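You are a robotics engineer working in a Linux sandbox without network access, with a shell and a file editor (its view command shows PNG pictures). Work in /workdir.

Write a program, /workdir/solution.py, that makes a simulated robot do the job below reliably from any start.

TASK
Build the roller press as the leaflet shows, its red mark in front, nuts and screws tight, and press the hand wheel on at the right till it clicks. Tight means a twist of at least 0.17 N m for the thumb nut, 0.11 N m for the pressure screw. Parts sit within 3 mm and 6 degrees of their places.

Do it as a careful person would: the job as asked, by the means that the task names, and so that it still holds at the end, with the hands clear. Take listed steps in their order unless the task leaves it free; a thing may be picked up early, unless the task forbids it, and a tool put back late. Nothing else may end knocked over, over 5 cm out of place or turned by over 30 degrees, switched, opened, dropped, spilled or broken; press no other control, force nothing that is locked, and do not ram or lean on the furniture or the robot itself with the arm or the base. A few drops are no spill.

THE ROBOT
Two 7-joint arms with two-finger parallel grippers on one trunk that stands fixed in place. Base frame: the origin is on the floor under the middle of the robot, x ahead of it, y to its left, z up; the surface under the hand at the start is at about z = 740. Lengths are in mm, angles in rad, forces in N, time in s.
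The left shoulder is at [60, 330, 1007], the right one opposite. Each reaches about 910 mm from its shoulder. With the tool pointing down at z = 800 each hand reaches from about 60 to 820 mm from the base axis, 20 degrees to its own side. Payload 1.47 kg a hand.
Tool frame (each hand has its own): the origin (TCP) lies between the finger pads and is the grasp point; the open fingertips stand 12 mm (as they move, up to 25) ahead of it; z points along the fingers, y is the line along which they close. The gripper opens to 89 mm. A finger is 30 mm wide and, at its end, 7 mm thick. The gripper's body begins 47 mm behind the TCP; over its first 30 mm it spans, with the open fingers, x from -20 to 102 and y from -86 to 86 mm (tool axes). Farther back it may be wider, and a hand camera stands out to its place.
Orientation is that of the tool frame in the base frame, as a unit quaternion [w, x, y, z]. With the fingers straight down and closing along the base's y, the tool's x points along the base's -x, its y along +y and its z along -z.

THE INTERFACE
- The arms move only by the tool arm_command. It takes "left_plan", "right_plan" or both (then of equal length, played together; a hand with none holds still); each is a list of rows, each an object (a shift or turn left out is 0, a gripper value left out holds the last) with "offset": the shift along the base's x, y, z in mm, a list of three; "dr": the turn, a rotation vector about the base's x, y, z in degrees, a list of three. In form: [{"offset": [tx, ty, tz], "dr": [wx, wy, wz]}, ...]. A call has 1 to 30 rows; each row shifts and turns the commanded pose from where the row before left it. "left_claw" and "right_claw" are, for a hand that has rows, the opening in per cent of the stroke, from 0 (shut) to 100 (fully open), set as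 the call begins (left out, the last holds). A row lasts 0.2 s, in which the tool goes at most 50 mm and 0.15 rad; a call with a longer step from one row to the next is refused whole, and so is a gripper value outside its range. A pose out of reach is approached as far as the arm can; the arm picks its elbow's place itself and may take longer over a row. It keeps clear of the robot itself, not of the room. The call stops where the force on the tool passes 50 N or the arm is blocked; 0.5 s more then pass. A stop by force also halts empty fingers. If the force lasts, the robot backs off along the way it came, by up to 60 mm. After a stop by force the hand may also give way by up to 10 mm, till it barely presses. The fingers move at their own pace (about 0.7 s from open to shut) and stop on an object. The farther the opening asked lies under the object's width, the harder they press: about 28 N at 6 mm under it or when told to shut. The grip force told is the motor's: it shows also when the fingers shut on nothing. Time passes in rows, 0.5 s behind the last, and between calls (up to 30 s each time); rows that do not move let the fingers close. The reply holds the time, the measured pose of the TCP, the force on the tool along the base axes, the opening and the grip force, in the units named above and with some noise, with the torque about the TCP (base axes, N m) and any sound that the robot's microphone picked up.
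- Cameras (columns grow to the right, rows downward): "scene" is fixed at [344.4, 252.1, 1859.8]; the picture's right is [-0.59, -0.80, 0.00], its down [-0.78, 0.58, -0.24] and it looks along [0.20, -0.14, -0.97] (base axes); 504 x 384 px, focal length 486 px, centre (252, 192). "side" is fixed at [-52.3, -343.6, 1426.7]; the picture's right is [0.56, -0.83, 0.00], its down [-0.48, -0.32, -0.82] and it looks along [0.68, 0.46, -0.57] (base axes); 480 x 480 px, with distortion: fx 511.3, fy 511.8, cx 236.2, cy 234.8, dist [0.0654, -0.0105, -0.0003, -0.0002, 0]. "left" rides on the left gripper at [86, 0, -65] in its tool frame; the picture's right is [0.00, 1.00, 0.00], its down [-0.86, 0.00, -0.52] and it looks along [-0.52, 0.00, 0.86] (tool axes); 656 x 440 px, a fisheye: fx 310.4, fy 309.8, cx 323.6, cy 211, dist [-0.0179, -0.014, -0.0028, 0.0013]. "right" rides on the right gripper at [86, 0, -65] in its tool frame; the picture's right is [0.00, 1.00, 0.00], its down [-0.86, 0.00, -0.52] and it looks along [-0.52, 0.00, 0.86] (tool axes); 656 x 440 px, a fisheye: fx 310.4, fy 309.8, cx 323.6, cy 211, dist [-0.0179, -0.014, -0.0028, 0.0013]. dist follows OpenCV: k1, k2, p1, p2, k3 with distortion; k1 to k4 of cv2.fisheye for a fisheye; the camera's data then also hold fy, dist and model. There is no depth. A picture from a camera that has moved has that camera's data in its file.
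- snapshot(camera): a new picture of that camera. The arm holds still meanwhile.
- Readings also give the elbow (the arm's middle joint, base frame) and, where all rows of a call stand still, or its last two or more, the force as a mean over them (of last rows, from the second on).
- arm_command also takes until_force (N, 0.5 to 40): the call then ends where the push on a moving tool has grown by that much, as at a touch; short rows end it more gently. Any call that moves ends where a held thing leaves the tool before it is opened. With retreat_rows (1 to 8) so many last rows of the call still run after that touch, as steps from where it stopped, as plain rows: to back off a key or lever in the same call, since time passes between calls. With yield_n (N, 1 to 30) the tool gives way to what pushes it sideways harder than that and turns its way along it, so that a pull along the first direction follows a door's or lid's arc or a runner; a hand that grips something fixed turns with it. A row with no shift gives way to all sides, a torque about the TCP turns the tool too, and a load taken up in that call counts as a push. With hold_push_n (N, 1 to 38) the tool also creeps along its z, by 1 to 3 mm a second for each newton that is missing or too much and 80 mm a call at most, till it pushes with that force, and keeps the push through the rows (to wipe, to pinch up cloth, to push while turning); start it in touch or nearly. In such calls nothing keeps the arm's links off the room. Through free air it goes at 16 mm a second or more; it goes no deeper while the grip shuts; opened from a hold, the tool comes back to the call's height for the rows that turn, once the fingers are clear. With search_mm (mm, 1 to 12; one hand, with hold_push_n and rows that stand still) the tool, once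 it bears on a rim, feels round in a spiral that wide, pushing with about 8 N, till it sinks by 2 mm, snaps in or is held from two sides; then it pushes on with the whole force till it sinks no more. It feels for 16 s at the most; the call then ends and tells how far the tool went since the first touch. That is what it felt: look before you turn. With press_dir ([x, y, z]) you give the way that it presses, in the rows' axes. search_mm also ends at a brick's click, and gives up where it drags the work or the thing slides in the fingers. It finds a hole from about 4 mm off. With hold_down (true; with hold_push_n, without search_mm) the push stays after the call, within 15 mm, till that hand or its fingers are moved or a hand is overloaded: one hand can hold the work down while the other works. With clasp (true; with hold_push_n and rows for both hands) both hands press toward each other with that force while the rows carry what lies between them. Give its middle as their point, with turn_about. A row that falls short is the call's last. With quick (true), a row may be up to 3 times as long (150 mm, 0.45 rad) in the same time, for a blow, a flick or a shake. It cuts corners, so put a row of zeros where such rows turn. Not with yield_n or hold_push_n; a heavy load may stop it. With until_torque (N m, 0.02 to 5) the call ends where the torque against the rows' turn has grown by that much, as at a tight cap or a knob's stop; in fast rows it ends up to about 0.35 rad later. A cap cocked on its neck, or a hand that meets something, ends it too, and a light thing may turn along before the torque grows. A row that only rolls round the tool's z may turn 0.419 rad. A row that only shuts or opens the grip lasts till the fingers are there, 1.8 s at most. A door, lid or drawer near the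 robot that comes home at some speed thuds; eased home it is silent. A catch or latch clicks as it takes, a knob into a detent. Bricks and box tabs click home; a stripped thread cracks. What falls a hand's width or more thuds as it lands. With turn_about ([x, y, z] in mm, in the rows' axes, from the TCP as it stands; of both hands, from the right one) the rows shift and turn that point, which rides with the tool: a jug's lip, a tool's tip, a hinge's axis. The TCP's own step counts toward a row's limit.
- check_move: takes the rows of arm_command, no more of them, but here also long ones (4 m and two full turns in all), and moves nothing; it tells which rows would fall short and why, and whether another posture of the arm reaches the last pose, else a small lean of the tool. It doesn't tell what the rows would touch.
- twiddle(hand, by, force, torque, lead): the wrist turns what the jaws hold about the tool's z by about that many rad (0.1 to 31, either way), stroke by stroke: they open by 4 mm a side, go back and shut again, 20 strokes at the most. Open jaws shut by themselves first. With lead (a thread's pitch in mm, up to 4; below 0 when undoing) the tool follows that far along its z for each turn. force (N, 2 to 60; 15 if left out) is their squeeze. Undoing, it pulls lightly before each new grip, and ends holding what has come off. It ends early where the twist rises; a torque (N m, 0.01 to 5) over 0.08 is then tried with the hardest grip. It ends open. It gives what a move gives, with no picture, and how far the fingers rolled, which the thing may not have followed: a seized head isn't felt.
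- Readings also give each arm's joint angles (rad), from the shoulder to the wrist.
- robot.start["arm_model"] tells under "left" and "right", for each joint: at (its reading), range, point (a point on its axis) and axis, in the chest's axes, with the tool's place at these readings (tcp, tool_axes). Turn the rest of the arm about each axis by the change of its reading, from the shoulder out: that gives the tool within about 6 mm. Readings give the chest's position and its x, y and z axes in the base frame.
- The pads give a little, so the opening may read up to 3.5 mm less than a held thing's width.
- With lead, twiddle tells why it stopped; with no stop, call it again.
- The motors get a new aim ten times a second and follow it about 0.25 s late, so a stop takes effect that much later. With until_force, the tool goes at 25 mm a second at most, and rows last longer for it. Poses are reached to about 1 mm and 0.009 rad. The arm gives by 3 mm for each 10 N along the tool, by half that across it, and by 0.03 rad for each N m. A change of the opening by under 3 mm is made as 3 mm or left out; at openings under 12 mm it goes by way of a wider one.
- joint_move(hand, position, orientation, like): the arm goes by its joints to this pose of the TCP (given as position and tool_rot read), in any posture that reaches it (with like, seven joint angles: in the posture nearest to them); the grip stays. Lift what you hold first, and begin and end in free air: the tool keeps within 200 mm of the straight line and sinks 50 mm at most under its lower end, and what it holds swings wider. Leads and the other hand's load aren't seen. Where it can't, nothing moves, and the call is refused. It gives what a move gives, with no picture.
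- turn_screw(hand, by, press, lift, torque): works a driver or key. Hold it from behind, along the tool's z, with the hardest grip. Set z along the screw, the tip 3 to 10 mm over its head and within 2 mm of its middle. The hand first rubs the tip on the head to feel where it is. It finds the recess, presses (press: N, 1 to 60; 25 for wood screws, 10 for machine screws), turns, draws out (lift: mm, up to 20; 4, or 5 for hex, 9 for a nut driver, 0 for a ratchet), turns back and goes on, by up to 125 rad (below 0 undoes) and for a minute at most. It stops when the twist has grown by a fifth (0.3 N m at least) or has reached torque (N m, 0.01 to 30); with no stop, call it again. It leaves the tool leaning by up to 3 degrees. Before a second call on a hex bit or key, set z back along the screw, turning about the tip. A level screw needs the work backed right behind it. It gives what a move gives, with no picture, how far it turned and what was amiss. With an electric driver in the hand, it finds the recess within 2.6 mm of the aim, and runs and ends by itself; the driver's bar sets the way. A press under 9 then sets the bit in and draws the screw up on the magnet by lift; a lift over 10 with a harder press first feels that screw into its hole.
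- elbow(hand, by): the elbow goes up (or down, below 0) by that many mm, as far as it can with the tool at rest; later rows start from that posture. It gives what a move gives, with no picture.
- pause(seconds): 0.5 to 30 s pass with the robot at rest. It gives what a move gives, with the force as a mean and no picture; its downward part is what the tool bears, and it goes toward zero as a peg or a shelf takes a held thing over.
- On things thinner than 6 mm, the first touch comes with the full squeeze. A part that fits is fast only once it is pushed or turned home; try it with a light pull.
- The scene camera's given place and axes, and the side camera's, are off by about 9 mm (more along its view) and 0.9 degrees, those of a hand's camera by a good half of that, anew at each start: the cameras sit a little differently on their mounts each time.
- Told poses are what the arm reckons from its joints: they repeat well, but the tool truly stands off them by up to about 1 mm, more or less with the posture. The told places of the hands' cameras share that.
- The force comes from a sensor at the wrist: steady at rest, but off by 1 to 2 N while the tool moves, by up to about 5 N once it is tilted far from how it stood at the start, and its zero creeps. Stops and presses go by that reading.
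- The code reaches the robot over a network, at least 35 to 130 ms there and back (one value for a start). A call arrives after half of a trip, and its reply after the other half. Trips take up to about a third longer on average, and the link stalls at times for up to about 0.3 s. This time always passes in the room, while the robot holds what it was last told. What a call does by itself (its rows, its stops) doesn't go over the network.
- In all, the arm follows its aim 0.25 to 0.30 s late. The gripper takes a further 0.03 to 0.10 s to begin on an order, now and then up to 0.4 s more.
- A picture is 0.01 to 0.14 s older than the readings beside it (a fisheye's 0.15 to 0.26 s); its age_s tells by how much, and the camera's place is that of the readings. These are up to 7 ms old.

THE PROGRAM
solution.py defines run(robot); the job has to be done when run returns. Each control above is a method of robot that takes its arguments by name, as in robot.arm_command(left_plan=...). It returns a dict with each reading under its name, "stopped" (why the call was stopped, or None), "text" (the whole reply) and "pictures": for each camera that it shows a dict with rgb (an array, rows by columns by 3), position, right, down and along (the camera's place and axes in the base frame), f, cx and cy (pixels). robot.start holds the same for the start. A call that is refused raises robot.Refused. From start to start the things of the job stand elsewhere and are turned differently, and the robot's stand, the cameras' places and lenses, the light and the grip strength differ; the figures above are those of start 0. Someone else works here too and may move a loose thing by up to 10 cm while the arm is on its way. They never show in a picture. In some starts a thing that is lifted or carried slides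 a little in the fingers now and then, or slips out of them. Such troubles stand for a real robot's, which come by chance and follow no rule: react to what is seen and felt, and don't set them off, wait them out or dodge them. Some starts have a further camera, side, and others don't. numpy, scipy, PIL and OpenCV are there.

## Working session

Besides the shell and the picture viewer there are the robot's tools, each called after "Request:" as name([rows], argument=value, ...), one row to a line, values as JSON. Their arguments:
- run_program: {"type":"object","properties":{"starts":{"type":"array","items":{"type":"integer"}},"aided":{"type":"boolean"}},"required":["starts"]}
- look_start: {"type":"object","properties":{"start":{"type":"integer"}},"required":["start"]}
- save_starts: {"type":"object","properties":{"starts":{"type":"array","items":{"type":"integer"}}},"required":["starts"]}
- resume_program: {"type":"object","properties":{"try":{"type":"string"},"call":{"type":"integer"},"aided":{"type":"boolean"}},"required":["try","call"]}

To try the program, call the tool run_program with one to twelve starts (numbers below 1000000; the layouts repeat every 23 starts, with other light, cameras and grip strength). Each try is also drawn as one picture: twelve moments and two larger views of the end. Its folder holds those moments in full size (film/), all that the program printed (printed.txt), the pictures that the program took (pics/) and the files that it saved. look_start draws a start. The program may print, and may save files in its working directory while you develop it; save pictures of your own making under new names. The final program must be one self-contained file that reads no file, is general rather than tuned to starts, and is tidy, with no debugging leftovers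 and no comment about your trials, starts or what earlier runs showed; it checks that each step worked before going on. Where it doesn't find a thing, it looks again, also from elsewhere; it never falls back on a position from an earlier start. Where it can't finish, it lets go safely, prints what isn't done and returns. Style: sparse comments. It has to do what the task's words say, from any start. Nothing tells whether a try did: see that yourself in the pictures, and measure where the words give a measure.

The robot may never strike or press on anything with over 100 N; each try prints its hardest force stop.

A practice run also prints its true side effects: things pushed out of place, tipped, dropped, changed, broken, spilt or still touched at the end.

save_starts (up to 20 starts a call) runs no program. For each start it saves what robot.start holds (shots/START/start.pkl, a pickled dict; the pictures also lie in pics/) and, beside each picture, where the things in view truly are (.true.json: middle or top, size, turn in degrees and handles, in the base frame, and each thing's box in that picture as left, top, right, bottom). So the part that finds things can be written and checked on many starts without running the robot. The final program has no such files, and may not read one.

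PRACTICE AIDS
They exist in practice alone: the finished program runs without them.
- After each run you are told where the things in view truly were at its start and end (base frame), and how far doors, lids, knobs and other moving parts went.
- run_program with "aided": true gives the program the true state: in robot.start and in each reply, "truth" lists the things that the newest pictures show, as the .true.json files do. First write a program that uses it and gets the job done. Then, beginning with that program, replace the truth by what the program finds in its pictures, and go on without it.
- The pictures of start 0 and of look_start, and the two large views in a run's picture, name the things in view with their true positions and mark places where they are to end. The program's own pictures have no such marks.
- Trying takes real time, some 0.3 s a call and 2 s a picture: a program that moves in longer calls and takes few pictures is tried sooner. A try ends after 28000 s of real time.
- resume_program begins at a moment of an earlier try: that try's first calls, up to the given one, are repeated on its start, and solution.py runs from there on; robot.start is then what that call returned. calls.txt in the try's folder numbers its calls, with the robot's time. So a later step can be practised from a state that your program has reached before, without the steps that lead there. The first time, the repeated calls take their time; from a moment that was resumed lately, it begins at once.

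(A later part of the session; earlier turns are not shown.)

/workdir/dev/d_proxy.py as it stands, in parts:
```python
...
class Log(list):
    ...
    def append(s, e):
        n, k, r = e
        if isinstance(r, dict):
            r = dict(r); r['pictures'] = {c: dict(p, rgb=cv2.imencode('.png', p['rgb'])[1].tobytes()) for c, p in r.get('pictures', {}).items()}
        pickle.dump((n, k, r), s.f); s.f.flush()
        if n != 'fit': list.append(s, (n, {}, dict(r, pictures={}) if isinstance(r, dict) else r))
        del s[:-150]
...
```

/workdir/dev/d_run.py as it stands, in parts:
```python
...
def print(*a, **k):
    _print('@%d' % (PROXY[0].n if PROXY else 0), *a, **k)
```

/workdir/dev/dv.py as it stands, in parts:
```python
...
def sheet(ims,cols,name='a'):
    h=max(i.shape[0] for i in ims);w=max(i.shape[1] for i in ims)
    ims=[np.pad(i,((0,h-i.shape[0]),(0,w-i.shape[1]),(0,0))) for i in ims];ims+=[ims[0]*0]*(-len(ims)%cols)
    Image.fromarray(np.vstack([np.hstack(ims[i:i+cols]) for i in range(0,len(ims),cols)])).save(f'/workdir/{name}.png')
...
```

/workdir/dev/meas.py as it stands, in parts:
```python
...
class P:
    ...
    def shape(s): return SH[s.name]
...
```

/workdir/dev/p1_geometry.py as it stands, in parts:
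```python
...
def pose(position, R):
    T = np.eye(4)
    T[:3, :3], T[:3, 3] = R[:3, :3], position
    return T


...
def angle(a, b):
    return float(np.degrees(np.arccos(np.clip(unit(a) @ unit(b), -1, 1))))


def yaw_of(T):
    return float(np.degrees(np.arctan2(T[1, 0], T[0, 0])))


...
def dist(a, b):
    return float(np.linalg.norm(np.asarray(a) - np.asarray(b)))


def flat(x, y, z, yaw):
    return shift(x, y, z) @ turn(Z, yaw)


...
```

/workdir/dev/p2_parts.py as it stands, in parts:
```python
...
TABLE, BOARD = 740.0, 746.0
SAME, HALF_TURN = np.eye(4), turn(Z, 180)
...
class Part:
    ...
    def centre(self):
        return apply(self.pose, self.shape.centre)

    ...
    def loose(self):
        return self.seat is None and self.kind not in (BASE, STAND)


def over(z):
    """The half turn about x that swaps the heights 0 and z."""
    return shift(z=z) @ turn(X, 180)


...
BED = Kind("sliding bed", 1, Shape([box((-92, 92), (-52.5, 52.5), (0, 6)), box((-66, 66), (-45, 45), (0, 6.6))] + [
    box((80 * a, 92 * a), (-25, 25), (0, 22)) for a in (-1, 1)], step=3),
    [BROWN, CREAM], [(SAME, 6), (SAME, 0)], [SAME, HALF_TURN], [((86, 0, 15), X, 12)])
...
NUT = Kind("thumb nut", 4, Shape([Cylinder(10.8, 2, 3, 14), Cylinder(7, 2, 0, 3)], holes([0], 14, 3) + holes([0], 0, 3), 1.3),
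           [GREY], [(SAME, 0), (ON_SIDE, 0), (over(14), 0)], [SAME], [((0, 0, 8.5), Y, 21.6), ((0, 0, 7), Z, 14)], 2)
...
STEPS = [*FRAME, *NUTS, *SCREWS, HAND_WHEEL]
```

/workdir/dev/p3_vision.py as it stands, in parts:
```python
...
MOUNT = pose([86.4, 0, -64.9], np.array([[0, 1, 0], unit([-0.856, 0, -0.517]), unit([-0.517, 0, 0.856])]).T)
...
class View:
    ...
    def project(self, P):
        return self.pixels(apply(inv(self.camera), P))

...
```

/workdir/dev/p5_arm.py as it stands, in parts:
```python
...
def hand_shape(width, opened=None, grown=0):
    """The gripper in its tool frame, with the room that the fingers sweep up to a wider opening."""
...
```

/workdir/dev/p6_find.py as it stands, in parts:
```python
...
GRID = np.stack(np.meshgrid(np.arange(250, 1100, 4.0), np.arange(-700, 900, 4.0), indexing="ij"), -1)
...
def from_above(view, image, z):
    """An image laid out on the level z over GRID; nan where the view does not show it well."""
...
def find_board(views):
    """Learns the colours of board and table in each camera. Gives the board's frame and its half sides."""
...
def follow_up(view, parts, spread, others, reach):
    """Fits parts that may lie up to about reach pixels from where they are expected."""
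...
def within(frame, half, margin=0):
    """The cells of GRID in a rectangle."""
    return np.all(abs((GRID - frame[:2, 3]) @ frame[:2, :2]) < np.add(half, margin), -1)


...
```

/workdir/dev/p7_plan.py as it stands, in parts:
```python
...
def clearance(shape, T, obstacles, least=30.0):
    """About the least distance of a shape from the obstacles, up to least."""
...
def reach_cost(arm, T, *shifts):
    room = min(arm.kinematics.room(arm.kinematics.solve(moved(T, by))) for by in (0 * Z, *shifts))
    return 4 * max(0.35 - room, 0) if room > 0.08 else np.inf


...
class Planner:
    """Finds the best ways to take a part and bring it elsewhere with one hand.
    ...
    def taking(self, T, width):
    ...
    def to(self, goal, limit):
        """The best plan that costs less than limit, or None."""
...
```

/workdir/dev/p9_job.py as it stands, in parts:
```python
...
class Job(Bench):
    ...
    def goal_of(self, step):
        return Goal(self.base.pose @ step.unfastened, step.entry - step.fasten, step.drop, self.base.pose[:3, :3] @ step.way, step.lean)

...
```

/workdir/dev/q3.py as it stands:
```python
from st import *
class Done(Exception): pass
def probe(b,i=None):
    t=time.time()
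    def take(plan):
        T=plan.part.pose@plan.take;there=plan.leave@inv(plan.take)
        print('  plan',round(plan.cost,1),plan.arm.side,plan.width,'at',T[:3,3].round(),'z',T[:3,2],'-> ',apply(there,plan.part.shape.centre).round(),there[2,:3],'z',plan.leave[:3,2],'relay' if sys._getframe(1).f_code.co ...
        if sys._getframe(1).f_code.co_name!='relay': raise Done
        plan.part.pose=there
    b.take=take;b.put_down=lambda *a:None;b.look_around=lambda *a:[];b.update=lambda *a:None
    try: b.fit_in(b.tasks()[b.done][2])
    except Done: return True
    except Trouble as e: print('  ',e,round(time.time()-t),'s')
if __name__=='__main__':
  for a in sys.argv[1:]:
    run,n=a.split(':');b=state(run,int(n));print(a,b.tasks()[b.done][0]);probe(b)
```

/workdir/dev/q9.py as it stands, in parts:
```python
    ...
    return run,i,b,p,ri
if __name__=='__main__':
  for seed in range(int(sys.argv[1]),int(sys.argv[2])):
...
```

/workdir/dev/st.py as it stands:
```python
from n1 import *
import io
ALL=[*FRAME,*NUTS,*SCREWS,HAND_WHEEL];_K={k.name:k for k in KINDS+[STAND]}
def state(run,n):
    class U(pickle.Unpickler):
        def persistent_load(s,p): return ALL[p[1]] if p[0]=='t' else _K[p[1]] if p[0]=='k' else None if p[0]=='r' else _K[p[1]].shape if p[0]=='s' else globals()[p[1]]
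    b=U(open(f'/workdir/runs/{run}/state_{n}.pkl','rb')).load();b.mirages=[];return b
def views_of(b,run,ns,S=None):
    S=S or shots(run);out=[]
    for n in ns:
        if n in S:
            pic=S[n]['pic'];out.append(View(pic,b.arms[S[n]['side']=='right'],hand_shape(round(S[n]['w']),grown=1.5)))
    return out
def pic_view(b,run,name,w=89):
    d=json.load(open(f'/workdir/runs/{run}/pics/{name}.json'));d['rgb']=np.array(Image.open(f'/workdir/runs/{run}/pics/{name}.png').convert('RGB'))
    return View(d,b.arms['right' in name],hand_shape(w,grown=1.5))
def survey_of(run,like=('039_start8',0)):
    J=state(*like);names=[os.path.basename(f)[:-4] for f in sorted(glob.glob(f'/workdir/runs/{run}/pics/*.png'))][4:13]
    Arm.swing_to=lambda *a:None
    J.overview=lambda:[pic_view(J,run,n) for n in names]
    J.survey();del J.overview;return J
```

```bash
cd /workdir/dev && cat dv.py | head -40; cat > r1.py <<'E'
from q3 import *
run='043_start1029';J=survey_of(run)
print('board',J.board[:3,3].round(),round(yaw_of(J.board),1),J.half)
print([(f.centre.round().tolist(),(f.shape.hi-f.shape.lo).round().tolist()) for f in J.fixed])
for p in J.parts: print(p.kind.name,p.centre.round(1),round(yaw_of(p.pose),1),p.pose[:3,2].round(2),round(p.quality,2),p.level)
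bed=J.loose(BED)[0]
st=[s for s in STEPS if s.kind is BED][0]
P=Planner(bed,J.arms,J.parts+J.fixed)
print(P.to(J.goal_of(st),10))
for start,width,poses in P.starts:
  for cost,L,T in start.ways:
    G=poses[0][1]
    print(round(cost,2),(L@G)[:3,3].round(),(L@G)[:3,2].round(2),[round(reach_cost(a,T,55*Z,15*Z-25*T[:3,2]),2) for a in J.arms],P.taking(L@G,width),[(i,round(clearance(hand_shape(12,19),L@G,[o],3),1)) for i,o in enumerate(P.others) if clearance(hand_shape(12,19),L@G,[o],3)<1])
E
OMP_NUM_THREADS=1 python r1.py
```

```text
import pickle,json,os,sys,time,glob
from PIL import Image
def src(*names):
    for f in names: exec(compile(open('/workdir/dev/'+f+'.py').read(),f+'.py','exec'),globals())
src(*sorted(os.path.basename(f)[:-3] for f in glob.glob('/workdir/dev/p[0-9]_*.py')))
np.set_printoptions(precision=2,suppress=True,linewidth=170)
def load(run,pics=True):
    f=open((glob.glob(f'/workdir/runs/{run}/log.pkl')+glob.glob(f'/workdir/runs/{run}*/log.pkl'))[0],'rb');L=[]
    try:
        while 1: L.append(pickle.load(f))
    except (EOFError,pickle.UnpicklingError): pass
    if isinstance(L[0],list): L=L[0]
    for n,k,r in L:
        if isinstance(r,dict) and pics:
            for p in r['pictures'].values(): p['rgb']=cv2.imdecode(np.frombuffer(p['rgb'],'u1'),1)
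    return L
def sheet(ims,cols,name='a'):
    h=max(i.shape[0] for i in ims);w=max(i.shape[1] for i in ims)
    ims=[np.pad(i,((0,h-i.shape[0]),(0,w-i.shape[1]),(0,0))) for i in ims];ims+=[ims[0]*0]*(-len(ims)%cols)
    Image.fromarray(np.vstack([np.hstack(ims[i:i+cols]) for i in range(0,len(ims),cols)])).save(f'/workdir/{name}.png')
def overlay(v,parts,z=1,crop=None,gamma=.75):
    im=cv2.resize(v.rgb,None,fx=z,fy=z,interpolation=cv2.INTER_CUBIC)
    im=(255*(im/255)**gamma).astype('u1')
    for p in parts:
        _,uv,_=v.outline(p.shape,p.pose,[o for o in parts if o is not p])
        for u in uv: cv2.circle(im,tuple(int(16*((c+.5)*z-.5)) for c in u),6 if z<2 else 11,(255,0,255),-1,cv2.LINE_AA,4)
    if crop is not None:
        c=(v.project(np.array(crop[0],float))*z).astype(int);w,h=crop[1:]
        im=cv2.getRectSubPix(im,(w,h),(float(c[0]),float(c[1])))
    return im
class FakeRobot:
    def __init__(s,L): s.start=L[0][2]
def survey(run):
    L=load(run);R=FakeRobot(L);A={h:Arm(R,h) for h in('left','right')}
    V=[View(r['pictures'][k['camera']],A[k['camera']],hand_shape(89,grown=1.5)) for n,k,r in L if n=='snapshot'][:8]
    return A,V
NAMES={'press base':BASE,'side cheek':CHEEK,'brass bearing':BEARING,'thin runner':RUNNER,'bed roller':ROLLER,'drive roller':DRIVE,'sliding bed':BED,'red bridge':BRIDGE,'thumb nut':NUT}
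def truth(s):
    seen={}
    for f in glob.glob(f'/workdir/shots/{s%23}/pics/*.true.json'):
board [622.  12. 746.] 1.1 [166.36 374.83]
[([622.0, 12.0, 726.0], [333.0, 750.0, 40.0]), ([808.0, 16.0, 723.0], [826.0, 1800.0, 34.0]), ([1053.0, 21.0, 893.0], [355.0, 1800.0, 306.0]), ([612.0, 462.0, 788.0], [330.0, 135.0, 96.0]), ([572.0, -540.0, 788.0], [64.0, 52.0, 96.0]), ([596.0, -466.0, 788.0], [89.0, 81.0, 96.0]), ([736.0, -500.0, 788.0], [121.0, 92.0, 96.0]), ([513.0, -268.0, 751.0], [18.0, 18.0, 10.0]), ([514.0, -328.0, 751.0], [18.0, 18.0, 10.0])]
base [622.4  79.9 808.8] 1.0 [0. 0. 1.] 0.8 True
cheek [674.5 278.1 792.1] 0.9 [-0. -0.  1.] 0.81 True
cheek [675.5 216.  792.1] 1.0 [-0. -0.  1.] 0.83 True
sliding bed [701.  422.4 763.1] 168.3 [0. 0. 1.] 0.41 True
drive roller [ 753.7 -137.1  762. ] 1.0 [0. 0. 1.] 0.62 True
bed roller [ 688.2 -124.5  762. ] 1.0 [-0. -0.  1.] 0.73 True
runner [ 629.2 -125.5  754. ] 0.3 [ 0. -0.  1.] 0.6 True
runner [ 578.6 -126.5  754. ] 0.7 [-0. -0.  1.] 0.63 True
bridge [ 623.9 -316.4  757. ] 1.0 [-0. -0.  1.] 0.93 True
bridge [ 622.9 -261.2  757. ] 0.9 [-0.  0.  1.] 0.93 True
hand wheel [ 740.9 -302.2  784. ] 0.9 [ 0. -0.  1.] 0.79 True
bearing [505.9 354.6 758. ] 1.0 [-0. -0. -1.] 0.72 True
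bearing [539.6 246.9 758. ] 31.0 [ 0. -0.  1.] 0.73 True
pressure screw [ 512.7 -267.9  772.5] -1.7 [0. 0. 1.] 0.8 True
pressure screw [ 519.4 -337.   759.8] 72.9 [ 0.96 -0.29  0.01] 0.77 False
thumb nut [ 511.7 -206.8  753. ] 1.8 [ 0. -0.  1.] 0.9 True
thumb nut [ 510.9 -153.6  753. ] -10.7 [-0. -0.  1.] 0.84 True
thumb nut [509.1 -47.4 753. ] -6.2 [ 0. -0.  1.] 0.83 True
thumb nut [ 510.  -100.6  753. ] -3.5 [-0. -0.  1.] 0.79 True
bearing [504.9 422.7 758. ] 1.0 [-0.  0. -1.] 0.72 True
None
0.0 [617. 440. 785.] [-0. -0. -1.] [0, inf] (inf, 0) [(22, np.float64(-45.8))]
0.0 [785. 405. 785.] [-0. -0. -1.] [inf, inf] (inf, 0) [(22, np.float64(-28.6))]
0.25 [784. 399. 790.] [ 0.05  0.25 -0.97] [np.float64(0.93), inf] (inf, 0) [(22, np.float64(-19.7))]
0.25 [618. 446. 790.] [-0.05 -0.25 -0.97] [0, inf] (inf, 0) [(22, np.float64(-44.8))]
1.0 [784. 398. 791.] [ 0.1   0.49 -0.87] [np.float64(0.28), inf] (inf, 0) [(22, np.float64(-15.7))]
1.0 [618. 446. 791.] [-0.1  -0.49 -0.87] [0, inf] (inf, 0) [(22, np.float64(-47.5))]
2.25 [783. 393. 788.] [ 0.14  0.69 -0.71] [np.float64(0.13), inf] (inf, 0) [(22, np.float64(-13.8))]
2.25 [619. 452. 788.] [-0.14 -0.69 -0.71] [0, inf] (inf, 0) [(22, np.float64(-47.9))]
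4.0 [783. 395. 786.] [ 0.18  0.85 -0.5 ] [np.float64(0.41), inf] (inf, 0) [(1, np.float64(-13.2)), (22, np.float64(-13.7))]
4.0 [619. 450. 786.] [-0.18 -0.85 -0.5 ] [inf, inf] (inf, 0) [(22, np.float64(-47.9))]
4.0 [615. 430. 786.] [ 0.18  0.85 -0.5 ] [0, inf] (inf, 0) [(1, np.float64(-7.7)), (19, np.float64(-19.2)), (20, np.float64(-16.8)), (22, np.float64(-47.9))]
4.0 [787. 415. 786.] [-0.18 -0.85 -0.5 ] [inf, inf] (inf, 0) [(20, np.float64(-16.8)), (21, np.float64(-7.5)), (22, np.float64(-44.8))]
2.25 [614. 427. 788.] [ 0.14  0.69 -0.71] [0, inf] (inf, 0) [(1, np.float64(-5.8)), (22, np.float64(-48.0))]
2.25 [788. 417. 788.] [-0.14 -0.69 -0.71] [inf, inf] (inf, 0) [(21, np.float64(-0.1)), (22, np.float64(-36.5))]
1.0 [615. 433. 791.] [ 0.1   0.49 -0.87] [0, inf] (inf, 0) [(22, np.float64(-47.4))]
1.0 [787. 412. 791.] [-0.1  -0.49 -0.87] [inf, inf] (inf, 0) [(22, np.float64(-29.7))]
0.25 [616. 434. 790.] [ 0.05  0.25 -0.97] [0, inf] (inf, 0) [(22, np.float64(-44.5))]
0.25 [786. 411. 790.] [-0.05 -0.25 -0.97] [inf, inf] (inf, 0) [(22, np.float64(-28.2))]
0.0 [617. 440. 785.] [-0. -0. -1.] [0, inf] (inf, 0) [(22, np.float64(-45.8))]
0.0 [785. 405. 785.] [-0. -0. -1.] [inf, inf] (inf, 0) [(22, np.float64(-28.6))]
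0.25 [784. 399. 790.] [ 0.05  0.25 -0.97] [np.float64(0.92), inf] (inf, 0) [(22, np.float64(-19.7))]
0.25 [618. 446. 790.] [-0.05 -0.25 -0.97] [0, inf] (inf, 0) [(22, np.float64(-44.8))]
1.0 [784. 398. 791.] [ 0.1   0.49 -0.87] [np.float64(0.28), inf] (inf, 0) [(1, np.float64(-2.3)), (22, np.float64(-15.7))]
1.0 [618. 446. 791.] [-0.1  -0.49 -0.87] [0, inf] (inf, 0) [(22, np.float64(-47.5))]
2.25 [783. 393. 788.] [ 0.14  0.69 -0.71] [np.float64(0.13), inf] (inf, 0) [(1, np.float64(-15.8)), (22, np.float64(-13.8))]
2.25 [619. 452. 788.] [-0.14 -0.69 -0.71] [0, inf] (inf, 0) [(22, np.float64(-47.9))]
4.0 [783. 395. 786.] [ 0.18  0.85 -0.5 ] [np.float64(0.39), inf] (inf, 0) [(1, np.float64(-15.5)), (19, np.float64(-19.2)), (20, np.float64(-16.8)), (22, np.float64(-13.7))]
4.0 [619. 450. 786.] [-0.18 -0.85 -0.5 ] [inf, inf] (inf, 0) [(20, np.float64(-16.8)), (22, np.float64(-47.9))]
4.0 [615. 430. 786.] [ 0.18  0.85 -0.5 ] [0, inf] (inf, 0) [(1, np.float64(-7.7)), (22, np.float64(-47.9))]
4.0 [787. 415. 786.] [-0.18 -0.85 -0.5 ] [inf, inf] (inf, 0) [(21, np.float64(-6.0)), (22, np.float64(-44.8))]
2.25 [614. 427. 788.] [ 0.14  0.69 -0.71] [0, inf] (inf, 0) [(22, np.float64(-48.0))]
2.25 [788. 417. 788.] [-0.14 -0.69 -0.71] [inf, inf] (inf, 0) [(21, np.float64(0.4)), (22, np.float64(-36.5))]
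1.0 [615. 433. 791.] [ 0.1   0.49 -0.87] [0, inf] (inf, 0) [(22, np.float64(-47.4))]
1.0 [787. 412. 791.] [-0.1  -0.49 -0.87] [inf, inf] (inf, 0) [(22, np.float64(-29.7))]
0.25 [616. 434. 790.] [ 0.05  0.25 -0.97] [0, inf] (inf, 0) [(22, np.float64(-44.5))]
0.25 [786. 411. 790.] [-0.05 -0.25 -0.97] [inf, inf] (inf, 0) [(22, np.float64(-28.2))]
```

```bash
cd /workdir/dev && cat > r2.py <<'E'
from st import *
J=state('039_start8',0)
ims=[]
for run in sorted(os.path.basename(d) for d in glob.glob('/workdir/runs/04[13]_*')):
    names=[os.path.basename(f)[:-4] for f in sorted(glob.glob(f'/workdir/runs/{run}/pics/*.png'),key=lambda f:int(os.path.basename(f).split('_')[0]))][4:13]
    for a in J.arms: a.mount=MOUNT
    V=[pic_view(J,run,n) for n in names]
    b,h=find_board(V);print(run,b[:2,3].round(),round(yaw_of(b),1),h.round(),[a.wood.round(2) for a in J.arms],[(a.table-a.wood).round(2) for a in J.arms])
    if run[-4:] in('1029','1027','1031','1025'):
        votes, seen = np.zeros(GRID.shape[:2]), np.zeros(GRID.shape[:2]);rgb=[]
        for arm in J.arms:
            maps = np.array([from_above(v, v.tint, BOARD) for v in V if v.arm is arm])
            votes += np.all(abs(maps - arm.wood) < [0.08, 0.16, 0.7], -1).sum(0)
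            seen += np.isfinite(maps[..., 0]).sum(0)
        rgb=np.nan_to_num(np.nanmedian([from_above(v,v.smooth,BOARD) for v in V],0)).astype('u1')
        wood = ndimage.binary_opening(votes > 0.4 * seen + 0.01, iterations=2)
        ims+=[rgb[::-1,::-1],np.dstack([wood*255,255*votes/(seen+.01),wood*255]).astype('u1')[::-1,::-1]]
sheet([cv2.resize(i,None,fx=1.5,fy=1.5) for i in ims],2)
E
OMP_NUM_THREADS=1 python r2.py 2>&1 | grep -v Warn
```

```text
  rgb=np.nan_to_num(np.nanmedian([from_above(v,v.smooth,BOARD) for v in V],0)).astype('u1')
041_start1013 [609. 188.] -0.5 [166. 441.] [array([ 0.17, -0.36,  5.08], dtype=float32), array([ 0.19, -0.38,  5.12], dtype=float32)] [array([-0.22,  0.22, -0.28], dtype=float32), array([-0.21,  0.21, -0.24], dtype=float32)]
041_start1014 [606. 136.] 0.4 [166. 441.] [array([ 0.17, -0.33,  5.12], dtype=float32), array([ 0.19, -0.34,  5.1 ], dtype=float32)] [array([-0.22,  0.22, -0.33], dtype=float32), array([-0.21,  0.21, -0.26], dtype=float32)]
041_start1015 [606.  82.] 0.0 [172. 446.] [array([ 0.2 , -0.36,  5.14], dtype=float32), array([ 0.16, -0.33,  5.33], dtype=float32)] [array([-0.22,  0.22, -0.37], dtype=float32), array([-0.21,  0.2 , -0.24], dtype=float32)]
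041_start1016 [606. 130.] 0.0 [168. 442.] [array([ 0.23, -0.39,  4.96], dtype=float32), array([ 0.22, -0.38,  5.05], dtype=float32)] [array([-0.21,  0.22, -0.25], dtype=float32), array([-0.21,  0.21, -0.23], dtype=float32)]
041_start1017 [632.  39.] -0.5 [166. 440.] [array([ 0.17, -0.33,  5.25], dtype=float32), array([ 0.16, -0.36,  5.37], dtype=float32)] [array([-0.2 ,  0.21, -0.3 ], dtype=float32), array([-0.22,  0.16, -0.39], dtype=float32)]
041_start1018 [606. 148.] 0.0 [164. 456.] [array([ 0.18, -0.35,  5.11], dtype=float32), array([ 0.21, -0.36,  5.13], dtype=float32)] [array([-0.22,  0.23, -0.28], dtype=float32), array([-0.21,  0.21, -0.25], dtype=float32)]
041_start1019 [608. 131.] -1.6 [166. 440.] [array([ 0.19, -0.33,  5.05], dtype=float32), array([ 0.16, -0.31,  5.  ], dtype=float32)] [array([-0.22,  0.24, -0.33], dtype=float32), array([-0.22,  0.22, -0.25], dtype=float32)]
041_start1020 [604. 230.] 0.0 [166. 438.] [array([ 0.2 , -0.37,  5.05], dtype=float32), array([ 0.19, -0.37,  5.06], dtype=float32)] [array([-0.22,  0.22, -0.28], dtype=float32), array([-0.22,  0.2 , -0.19], dtype=float32)]
041_start1021 [629.  84.] 1.6 [168. 438.] [array([ 0.16, -0.31,  5.09], dtype=float32), array([ 0.19, -0.32,  5.22], dtype=float32)] [array([-0.22,  0.22, -0.32], dtype=float32), array([-0.21,  0.2 , -0.29], dtype=float32)]
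041_start1022 [623. 141.] -1.1 [171. 443.] [array([ 0.17, -0.35,  5.12], dtype=float32), array([ 0.17, -0.3 ,  5.28], dtype=float32)] [array([-0.22,  0.22, -0.28], dtype=float32), array([-0.2 ,  0.2 , -0.29], dtype=float32)]
043_start1023 [629. 132.] 0.5 [170. 443.] [array([ 0.21, -0.35,  5.12], dtype=float32), array([ 0.21, -0.36,  5.11], dtype=float32)] [array([-0.22,  0.23, -0.29], dtype=float32), array([-0.21,  0.21, -0.3 ], dtype=float32)]
043_start1024 [600. 136.] 0.0 [170. 444.] [array([ 0.2 , -0.33,  5.07], dtype=float32), array([ 0.29, -0.37,  5.12], dtype=float32)] [array([-0.22,  0.23, -0.24], dtype=float32), array([-0.21,  0.21, -0.3 ], dtype=float32)]
043_start1025 [706.  26.] 0.0 [168. 446.] [array([ 0.15, -0.3 ,  5.17], dtype=float32), array([ 0.15, -0.28,  5.19], dtype=float32)] [array([-0.23,  0.22, -0.26], dtype=float32), array([-0.21,  0.21, -0.29], dtype=float32)]
043_start1026 [606. 202.] 0.0 [172. 458.] [array([ 0.15, -0.33,  5.12], dtype=float32), array([ 0.17, -0.33,  5.35], dtype=float32)] [array([-0.21,  0.22, -0.21], dtype=float32), array([-0.2 ,  0.21, -0.3 ], dtype=float32)]
043_start1027 [621.  37.] 1.1 [172. 444.] [array([ 0.18, -0.34,  5.14], dtype=float32), array([ 0.23, -0.36,  5.15], dtype=float32)] [array([-0.22,  0.22, -0.27], dtype=float32), array([-0.21,  0.21, -0.3 ], dtype=float32)]
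043_start1028 [605. 186.] -0.7 [172. 448.] [array([ 0.2 , -0.32,  5.3 ], dtype=float32), array([ 0.14, -0.33,  5.35], dtype=float32)] [array([-0.19,  0.21, -0.27], dtype=float32), array([-0.17,  0.19, -0.22], dtype=float32)]
043_start1029 [620.  24.] 2.0 [162. 381.] [array([ 0.1 , -0.31,  5.43], dtype=float32), array([ 0.11, -0.29,  5.11], dtype=float32)] [array([-0.24,  0.17, -0.37], dtype=float32), array([-0.19,  0.2 , -0.24], dtype=float32)]
043_start1030 [606. 146.] 0.0 [164. 454.] [array([ 0.16, -0.28,  5.11], dtype=float32), array([ 0.2 , -0.29,  5.04], dtype=float32)] [array([-0.23,  0.23, -0.29], dtype=float32), array([-0.22,  0.21, -0.26], dtype=float32)]
043_start1031 [676. 177.] -0.5 [166. 440.] [array([ 0.05, -0.26,  5.2 ], dtype=float32), array([ 0.15, -0.32,  5.18], dtype=float32)] [array([-0.23,  0.22, -0.31], dtype=float32), array([-0.2 ,  0.2 , -0.26], dtype=float32)]
043_start1032 [658. 142.] 0.0 [168. 442.] [array([ 0.2 , -0.3 ,  5.15], dtype=float32), array([ 0.23, -0.35,  5.01], dtype=float32)] [array([-0.21,  0.22, -0.34], dtype=float32), array([-0.2 ,  0.2 , -0.25], dtype=float32)]
```

View /workdir/a.png

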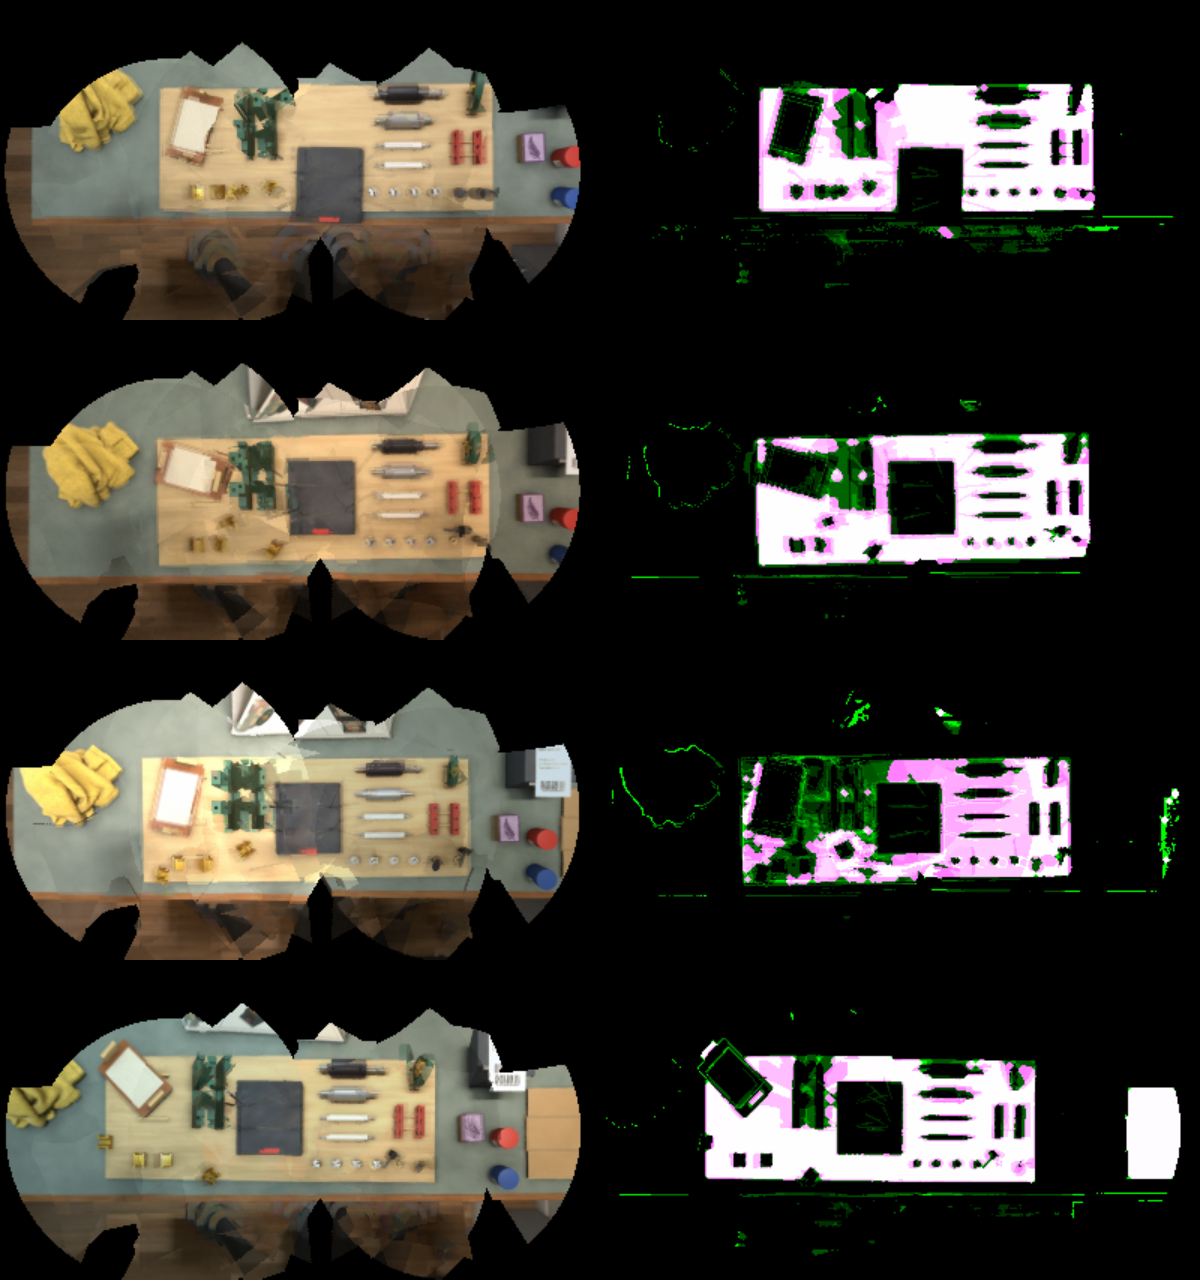

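```bash
cd /workdir/dev && cat > r3.py <<'E'
from st import *
J=state('039_start8',0)
run='043_start1029'
names=[os.path.basename(f)[:-4] for f in sorted(glob.glob(f'/workdir/runs/{run}/pics/*.png'),key=lambda f:int(os.path.basename(f).split('_')[0]))][4:13]
V=[pic_view(J,run,n) for n in names]
b=flat(622,81,BOARD,1);m=within(b,(160,430))
for v in V:
    t=from_above(v,v.tint,BOARD);c=from_above(v,v.smooth,BOARD);ok=m&np.isfinite(t[...,0])
    c=c[ok];t=t[ok];w=(t[:,1]<-.12)&(t[:,2]>np.percentile(t[:,2],30))
    print(v.arm.side,np.median(c[w],0),np.percentile(t[w],[10,50,90],0).round(2).tolist(),(c[w][:,0]>250).mean().round(2))
sheet([cv2.resize(v.rgb,None,fx=.65,fy=.65,interpolation=cv2.INTER_AREA) for v in V],3)
E
OMP_NUM_THREADS=1 python r3.py 2>&1 | grep -v Warn | sed 's/\([0-9]\.[0-9][0-9]\)[0-9]*/\1/g'
```

```text
left [248.   208.4  151.22] [[-0.0, -0.37, 5.06], [0.1, -0.31, 5.36], [0.23, -0.2, 5.55]] 0.49
left [254.61 253.76 189.83] [[-0.0, -0.33, 5.36], [0.0, -0.27, 5.55], [0.15, -0.16, 5.56]] 0.86
left [254.39 237.33 174.44] [[-0.0, -0.34, 5.11], [0.03, -0.28, 5.49], [0.18, -0.15, 5.56]] 0.69
left [253.58 212.   150.46] [[0.0, -0.37, 5.17], [0.16, -0.33, 5.38], [0.21, -0.28, 5.55]] 0.56
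left [254.7  248.69 182.11] [[-0.0, -0.32, 5.44], [0.02, -0.3, 5.53], [0.12, -0.26, 5.56]] 0.99
right [191.78 171.38 127.96] [[0.06, -0.32, 4.96], [0.11, -0.29, 5.17], [0.14, -0.26, 5.26]] 0.0
right [197.23 175.62 130.25] [[0.06, -0.32, 4.9], [0.11, -0.29, 5.19], [0.14, -0.25, 5.29]] 0.0
right [169.91 150.51 111.17] [[0.07, -0.34, 4.79], [0.12, -0.3, 5.04], [0.14, -0.27, 5.16]] 0.0
right [174.57 154.8  114.68] [[0.08, -0.33, 4.92], [0.12, -0.29, 5.07], [0.14, -0.28, 5.17]] 0.0
```

View /workdir/a.png

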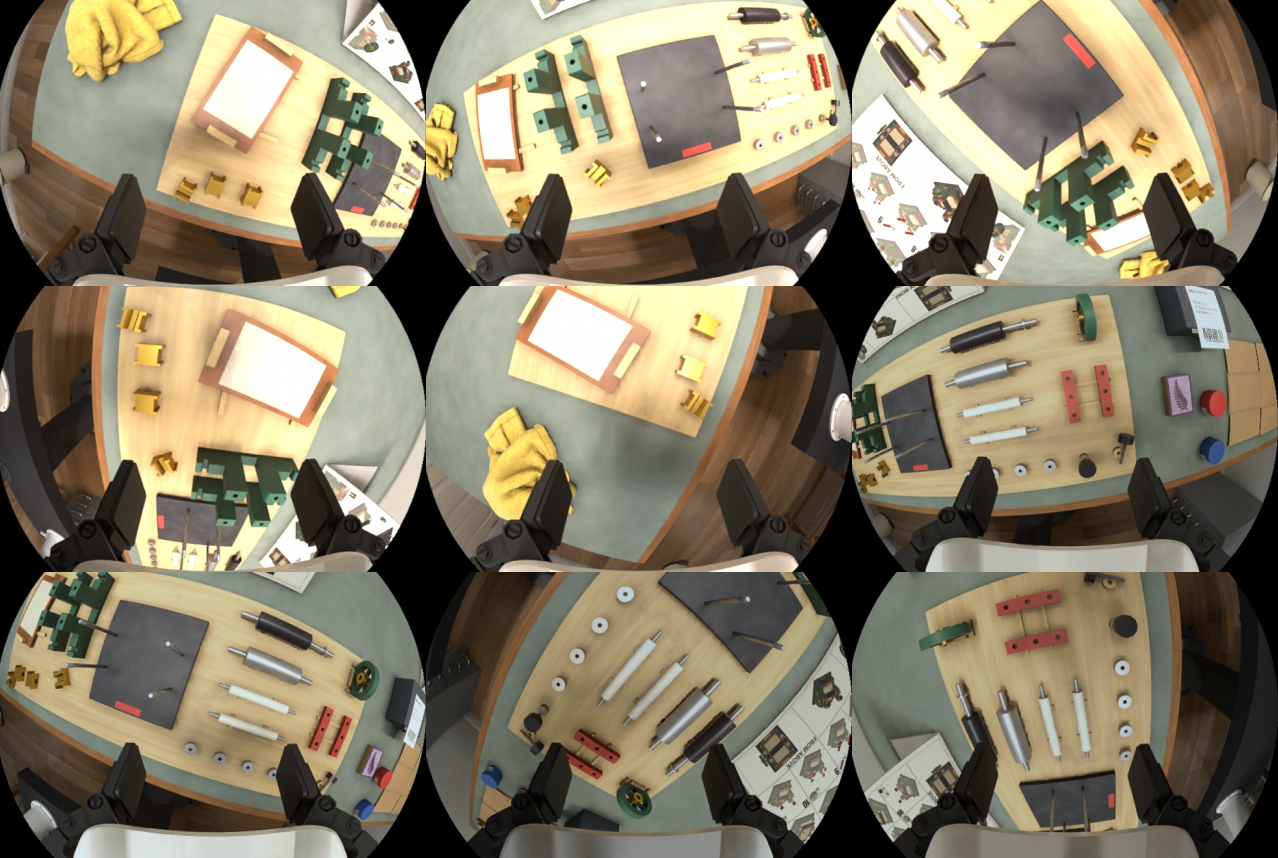

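View /workdir/runs/043_start1025/film.png

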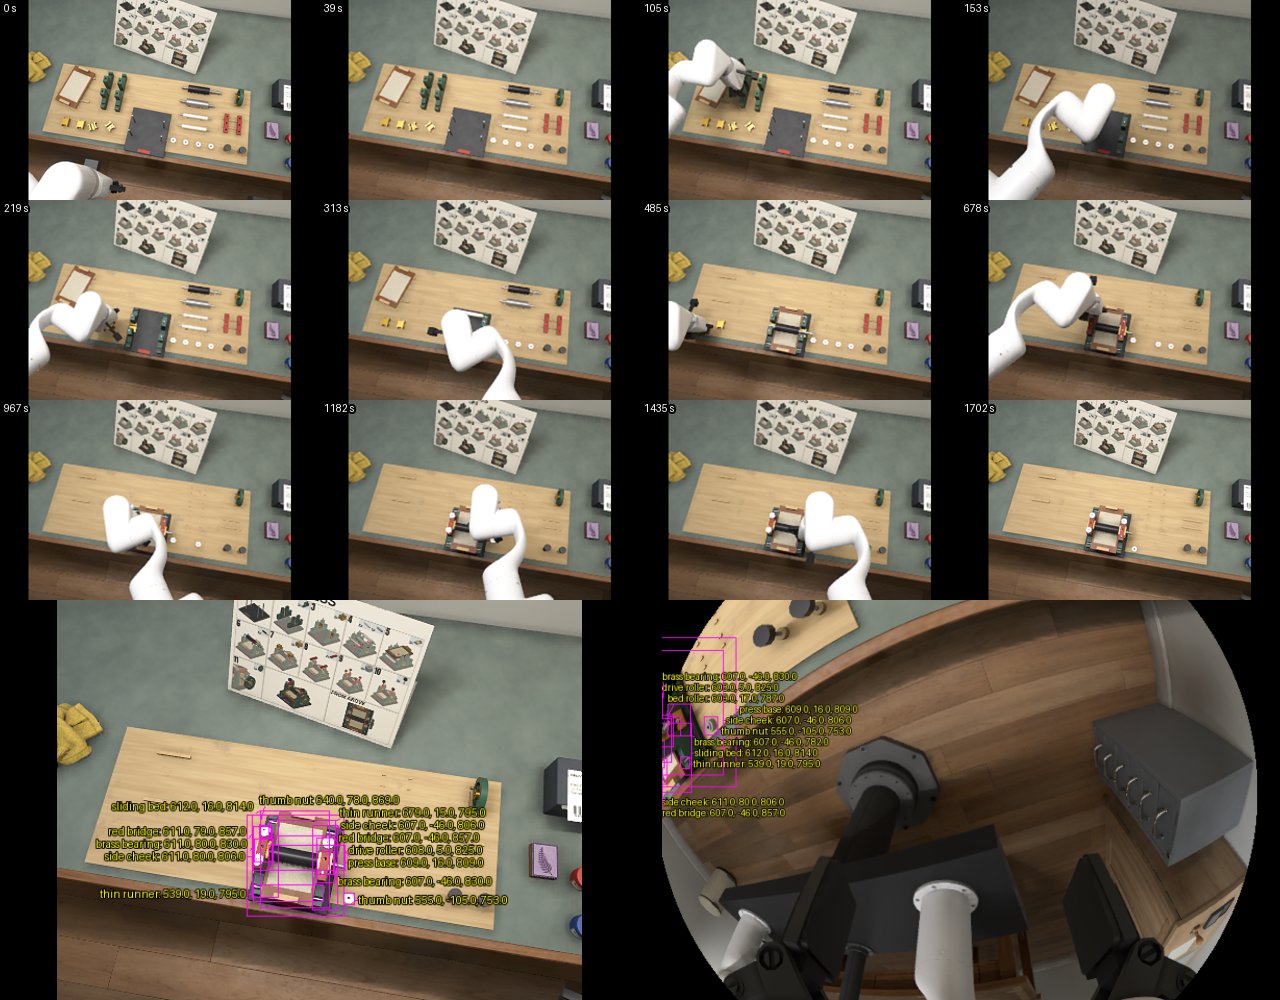

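```bash
cd /workdir && for s in 1025 1031 1027; do echo $s; ls runs/043_start$s/pics | grep png | sort -n | tail -48 | sed 's/.png//' | tr '\n' ' '; echo; done; sed -n 45,62p runs/043_start1029/calls.txt | tr '\n' ';'; head -c 600 runs/043_start1029/pics/063_left.json
```

```text
1025
346_right 354_right 356_right 368_right 373_left 379_left 381_left 388_left 392_left 395_left 404_left 408_right 415_right 417_right 426_right 429_right 432_right 445_right 447_right 454_right 456_right 465_right 468_right 471_right 483_right 485_right 495_right 497_right 499_right 504_left 511_right 513_right 515_right 521_right 523_right 525_right 530_right 532_right 534_right 540_right 542_right 544_right 549_right 551_right 553_right 559_right 561_right 563_right 
1031
452_left 456_left 462_right 464_right 466_right 469_left 476_left 478_left 487_left 490_left 493_left 504_left 506_left 512_left 514_left 523_left 526_left 528_left 540_left 542_left 550_right 552_right 554_right 560_left 570_right 572_right 574_right 577_left 585_right 587_right 589_right 593_left 601_right 603_right 605_right 608_left 616_right 619_right 621_right 624_left 632_right 634_right 636_right 639_left 648_right 650_right 652_right 655_left 
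1027
399_left 408_left 411_left 413_left 426_left 429_right 435_right 437_right 446_right 449_right 452_right 462_right 467_left 474_left 476_left 484_left 487_left 490_left 500_left 502_left 529_left 562_right 639_right 722_right 729_right 731_right 742_right 745_left 756_left 760_right 767_right 769_right 778_right 781_right 789_right 791_right 797_right 800_left 806_left 809_right 815_right 817_right 825_right 828_right 836_left 866_left 868_left 870_left 
45 124.0 s arm_command;46 124.0 s snapshot;47 127.6 s arm_command;48 127.7 s snapshot;49 128.5 s arm_command;50 130.1 s arm_command;51 131.7 s arm_command;52 133.1 s arm_command;53 136.7 s arm_command;54 137.9 s joint_move;55 138.9 s arm_command;56 140.3 s arm_command;57 141.5 s arm_command;58 145.0 s arm_command;59 146.6 s joint_move;60 148.0 s arm_command;61 149.4 s arm_command;62 156.5 s arm_command;{"position": [672.6, 363.9, 931.5], "right": [0.9998, 0.02, -0.0034], "down": [0.0189, -0.8576, 0.5139], "along": [0.0074, -0.5138, -0.8578], "f": 310.4, "cx": 323.6, "cy": 211.0, "fy": 309.8, "dist": [-0.0179, -0.014, -0.0028, 0.0013], "model": "fisheye", "age_s": 0.183}
```

```bash
cd /workdir/dev && cat > r4.py <<'E'
from st import *
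def crops(run,names,at,J=None,z=5,w=60):
    ims=[]
    for n in names:
        v=pic_view(J,run,n);c=v.project(np.array(at,float))
        im=cv2.resize(cv2.getRectSubPix(v.rgb,(w,w),(float(c[0]),float(c[1]))),None,fx=z,fy=z,interpolation=cv2.INTER_CUBIC)
        cv2.putText(im,run[-4:]+' '+n,(4,22),0,.6,(0,255,255),2);ims.append(im)
    return ims
if __name__=='__main__':
  J=survey_of('043_start1025')
  ims=crops('043_start1025',['485_right','495_right','497_right','499_right','504_left','511_right','513_right','515_right'],(555,-105,753),J)
  sheet(ims,4)
  pickle.dump([a.mount for a in J.arms],open('m1025.pkl','wb'))
  sheet([cv2.resize(pic_view(J,'043_start1031',n).rgb,None,fx=.65,fy=.65,interpolation=cv2.INTER_AREA) for n in ['542_left','550_right','552_right','554_right','560_left','570_right','572_right','574_right','577_left']],3,'b')
E
OMP_NUM_THREADS=1 python r4.py
```

```text
(no output)
```

View /workdir/a.png

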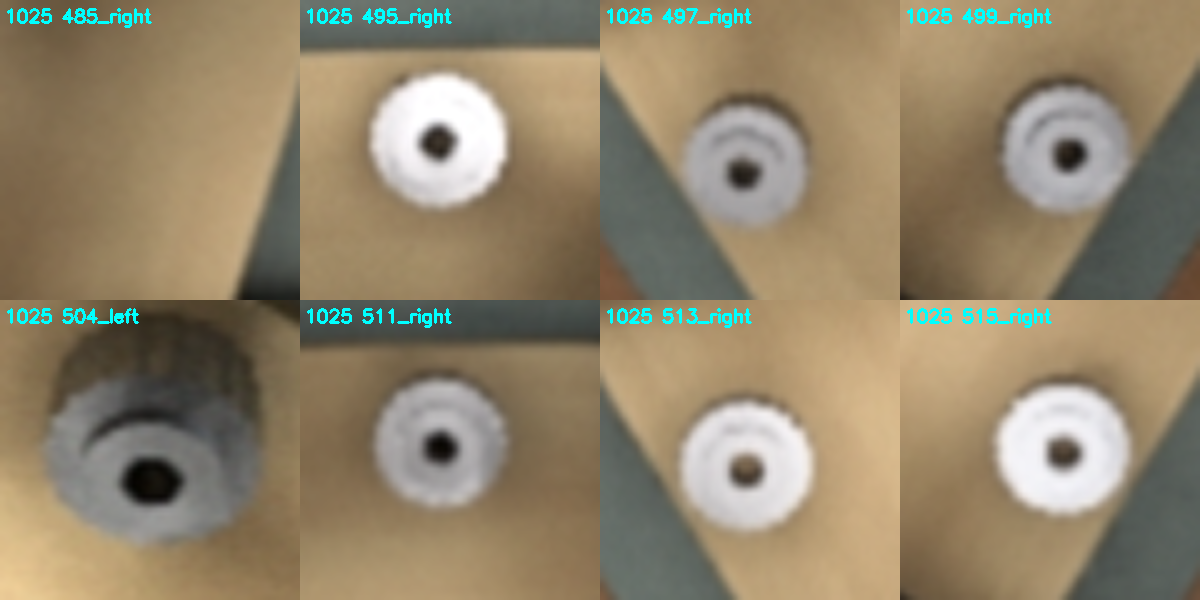

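View /workdir/b.png

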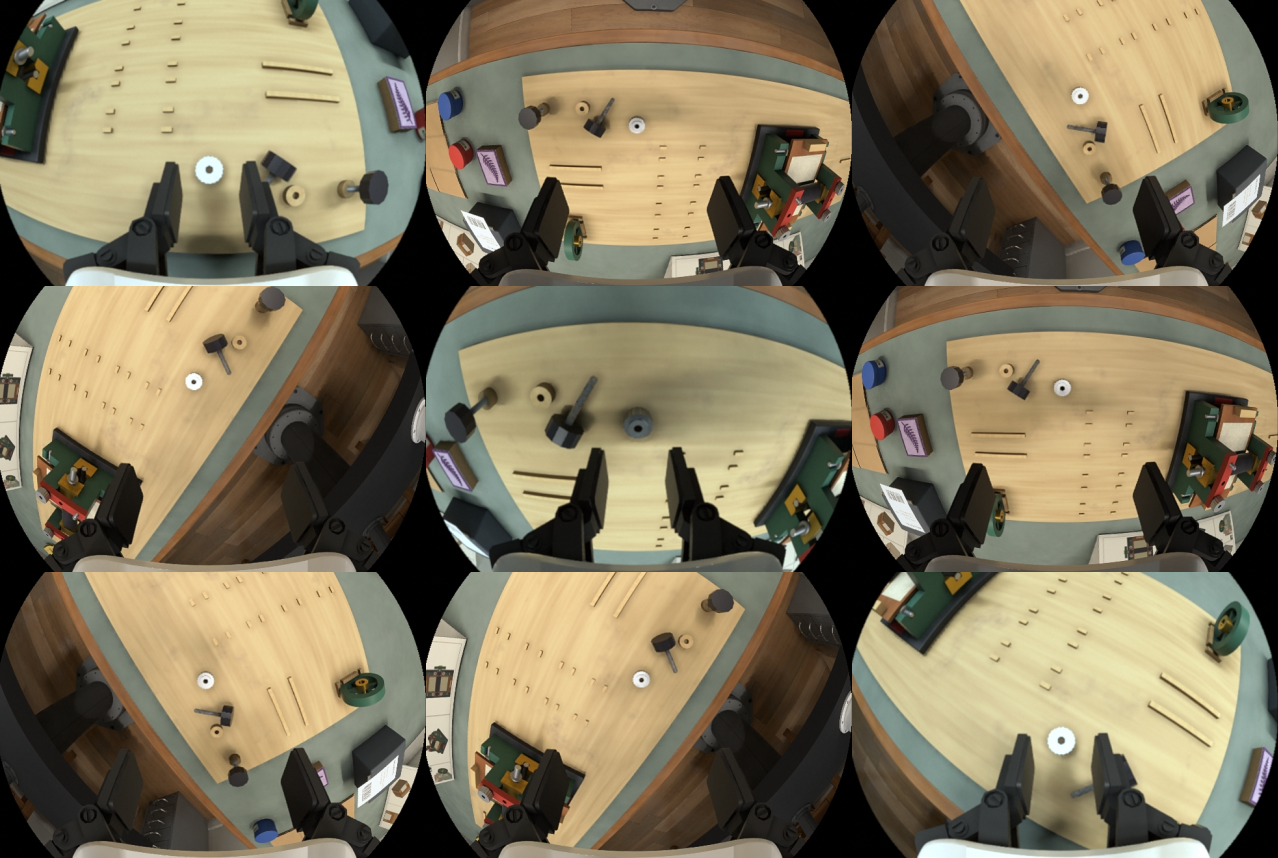

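```bash
cd /workdir/dev && cat > r5.py <<'E'
from r4 import *
run='043_start1031';J=survey_of(run)
for p in J.loose(NUT): print(p.centre.round(1),p.pose[2,2].round(2),p.quality)
n=min(J.loose(NUT),key=lambda p:p.centre[1])
names=['542_left','560_left','577_left','593_left','608_left','624_left','639_left','655_left']
sheet(crops(run,names,n.centre,J,4,75),4)
for nm in names:
    v=pic_view(J,run,nm,36);out=[]
    for R in(SAME,over(14)):
        p=Part(NUT,n.pose@R);out.append(round(follow_up(v,[p],(4,4,.3,.1,.1,5),[],24),2));out.append(p.centre.round(1))
    print(nm,out,angle(v.eye-n.centre,Z).__round__(0),dist(v.eye,n.centre).__round__(0))
E
OMP_NUM_THREADS=1 python r5.py
```

```text
[557.9   0.4 753. ] 1.0 0.8661937978854717
[558.5  53.6 753. ] 1.0 0.8532979147268157
[557.2 -52.7 753. ] 1.0 0.903048323284213
[ 556.5 -105.9  753. ] 1.0 0.8749909426747857
542_left [0.1, array([558.1, -96.7, 753. ]), 0.18, array([ 568.3, -112.5,  753. ])] 5.0 164.0
560_left [0.2, array([ 560.1, -118. ,  753. ]), 0.16, array([ 561.1, -118.7,  753. ])] 23.0 142.0
577_left [0.16, array([558.6, -95.6, 753. ]), 0.04, array([ 557.5, -104.5,  753. ])] 5.0 165.0
593_left [0.04, array([ 557. , -104.2,  753. ]), 0.03, array([ 556.5, -105.2,  753. ])] 37.0 161.0
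608_left [0.08, array([ 558.1, -104.7,  753. ]), 0.04, array([ 557.9, -104.7,  753. ])] 7.0 165.0
624_left [0.06, array([ 555.1, -106.2,  753. ]), 0.14, array([569.9, -99.8, 753. ])] 40.0 167.0
639_left [0.27, array([ 547.2, -109.4,  753. ]), 0.08, array([ 559.6, -104.2,  753. ])] 9.0 167.0
655_left [0.2, array([575.2, -99.4, 753. ]), 0.16, array([ 572.9, -100.6,  753. ])] 25.0 143.0
```

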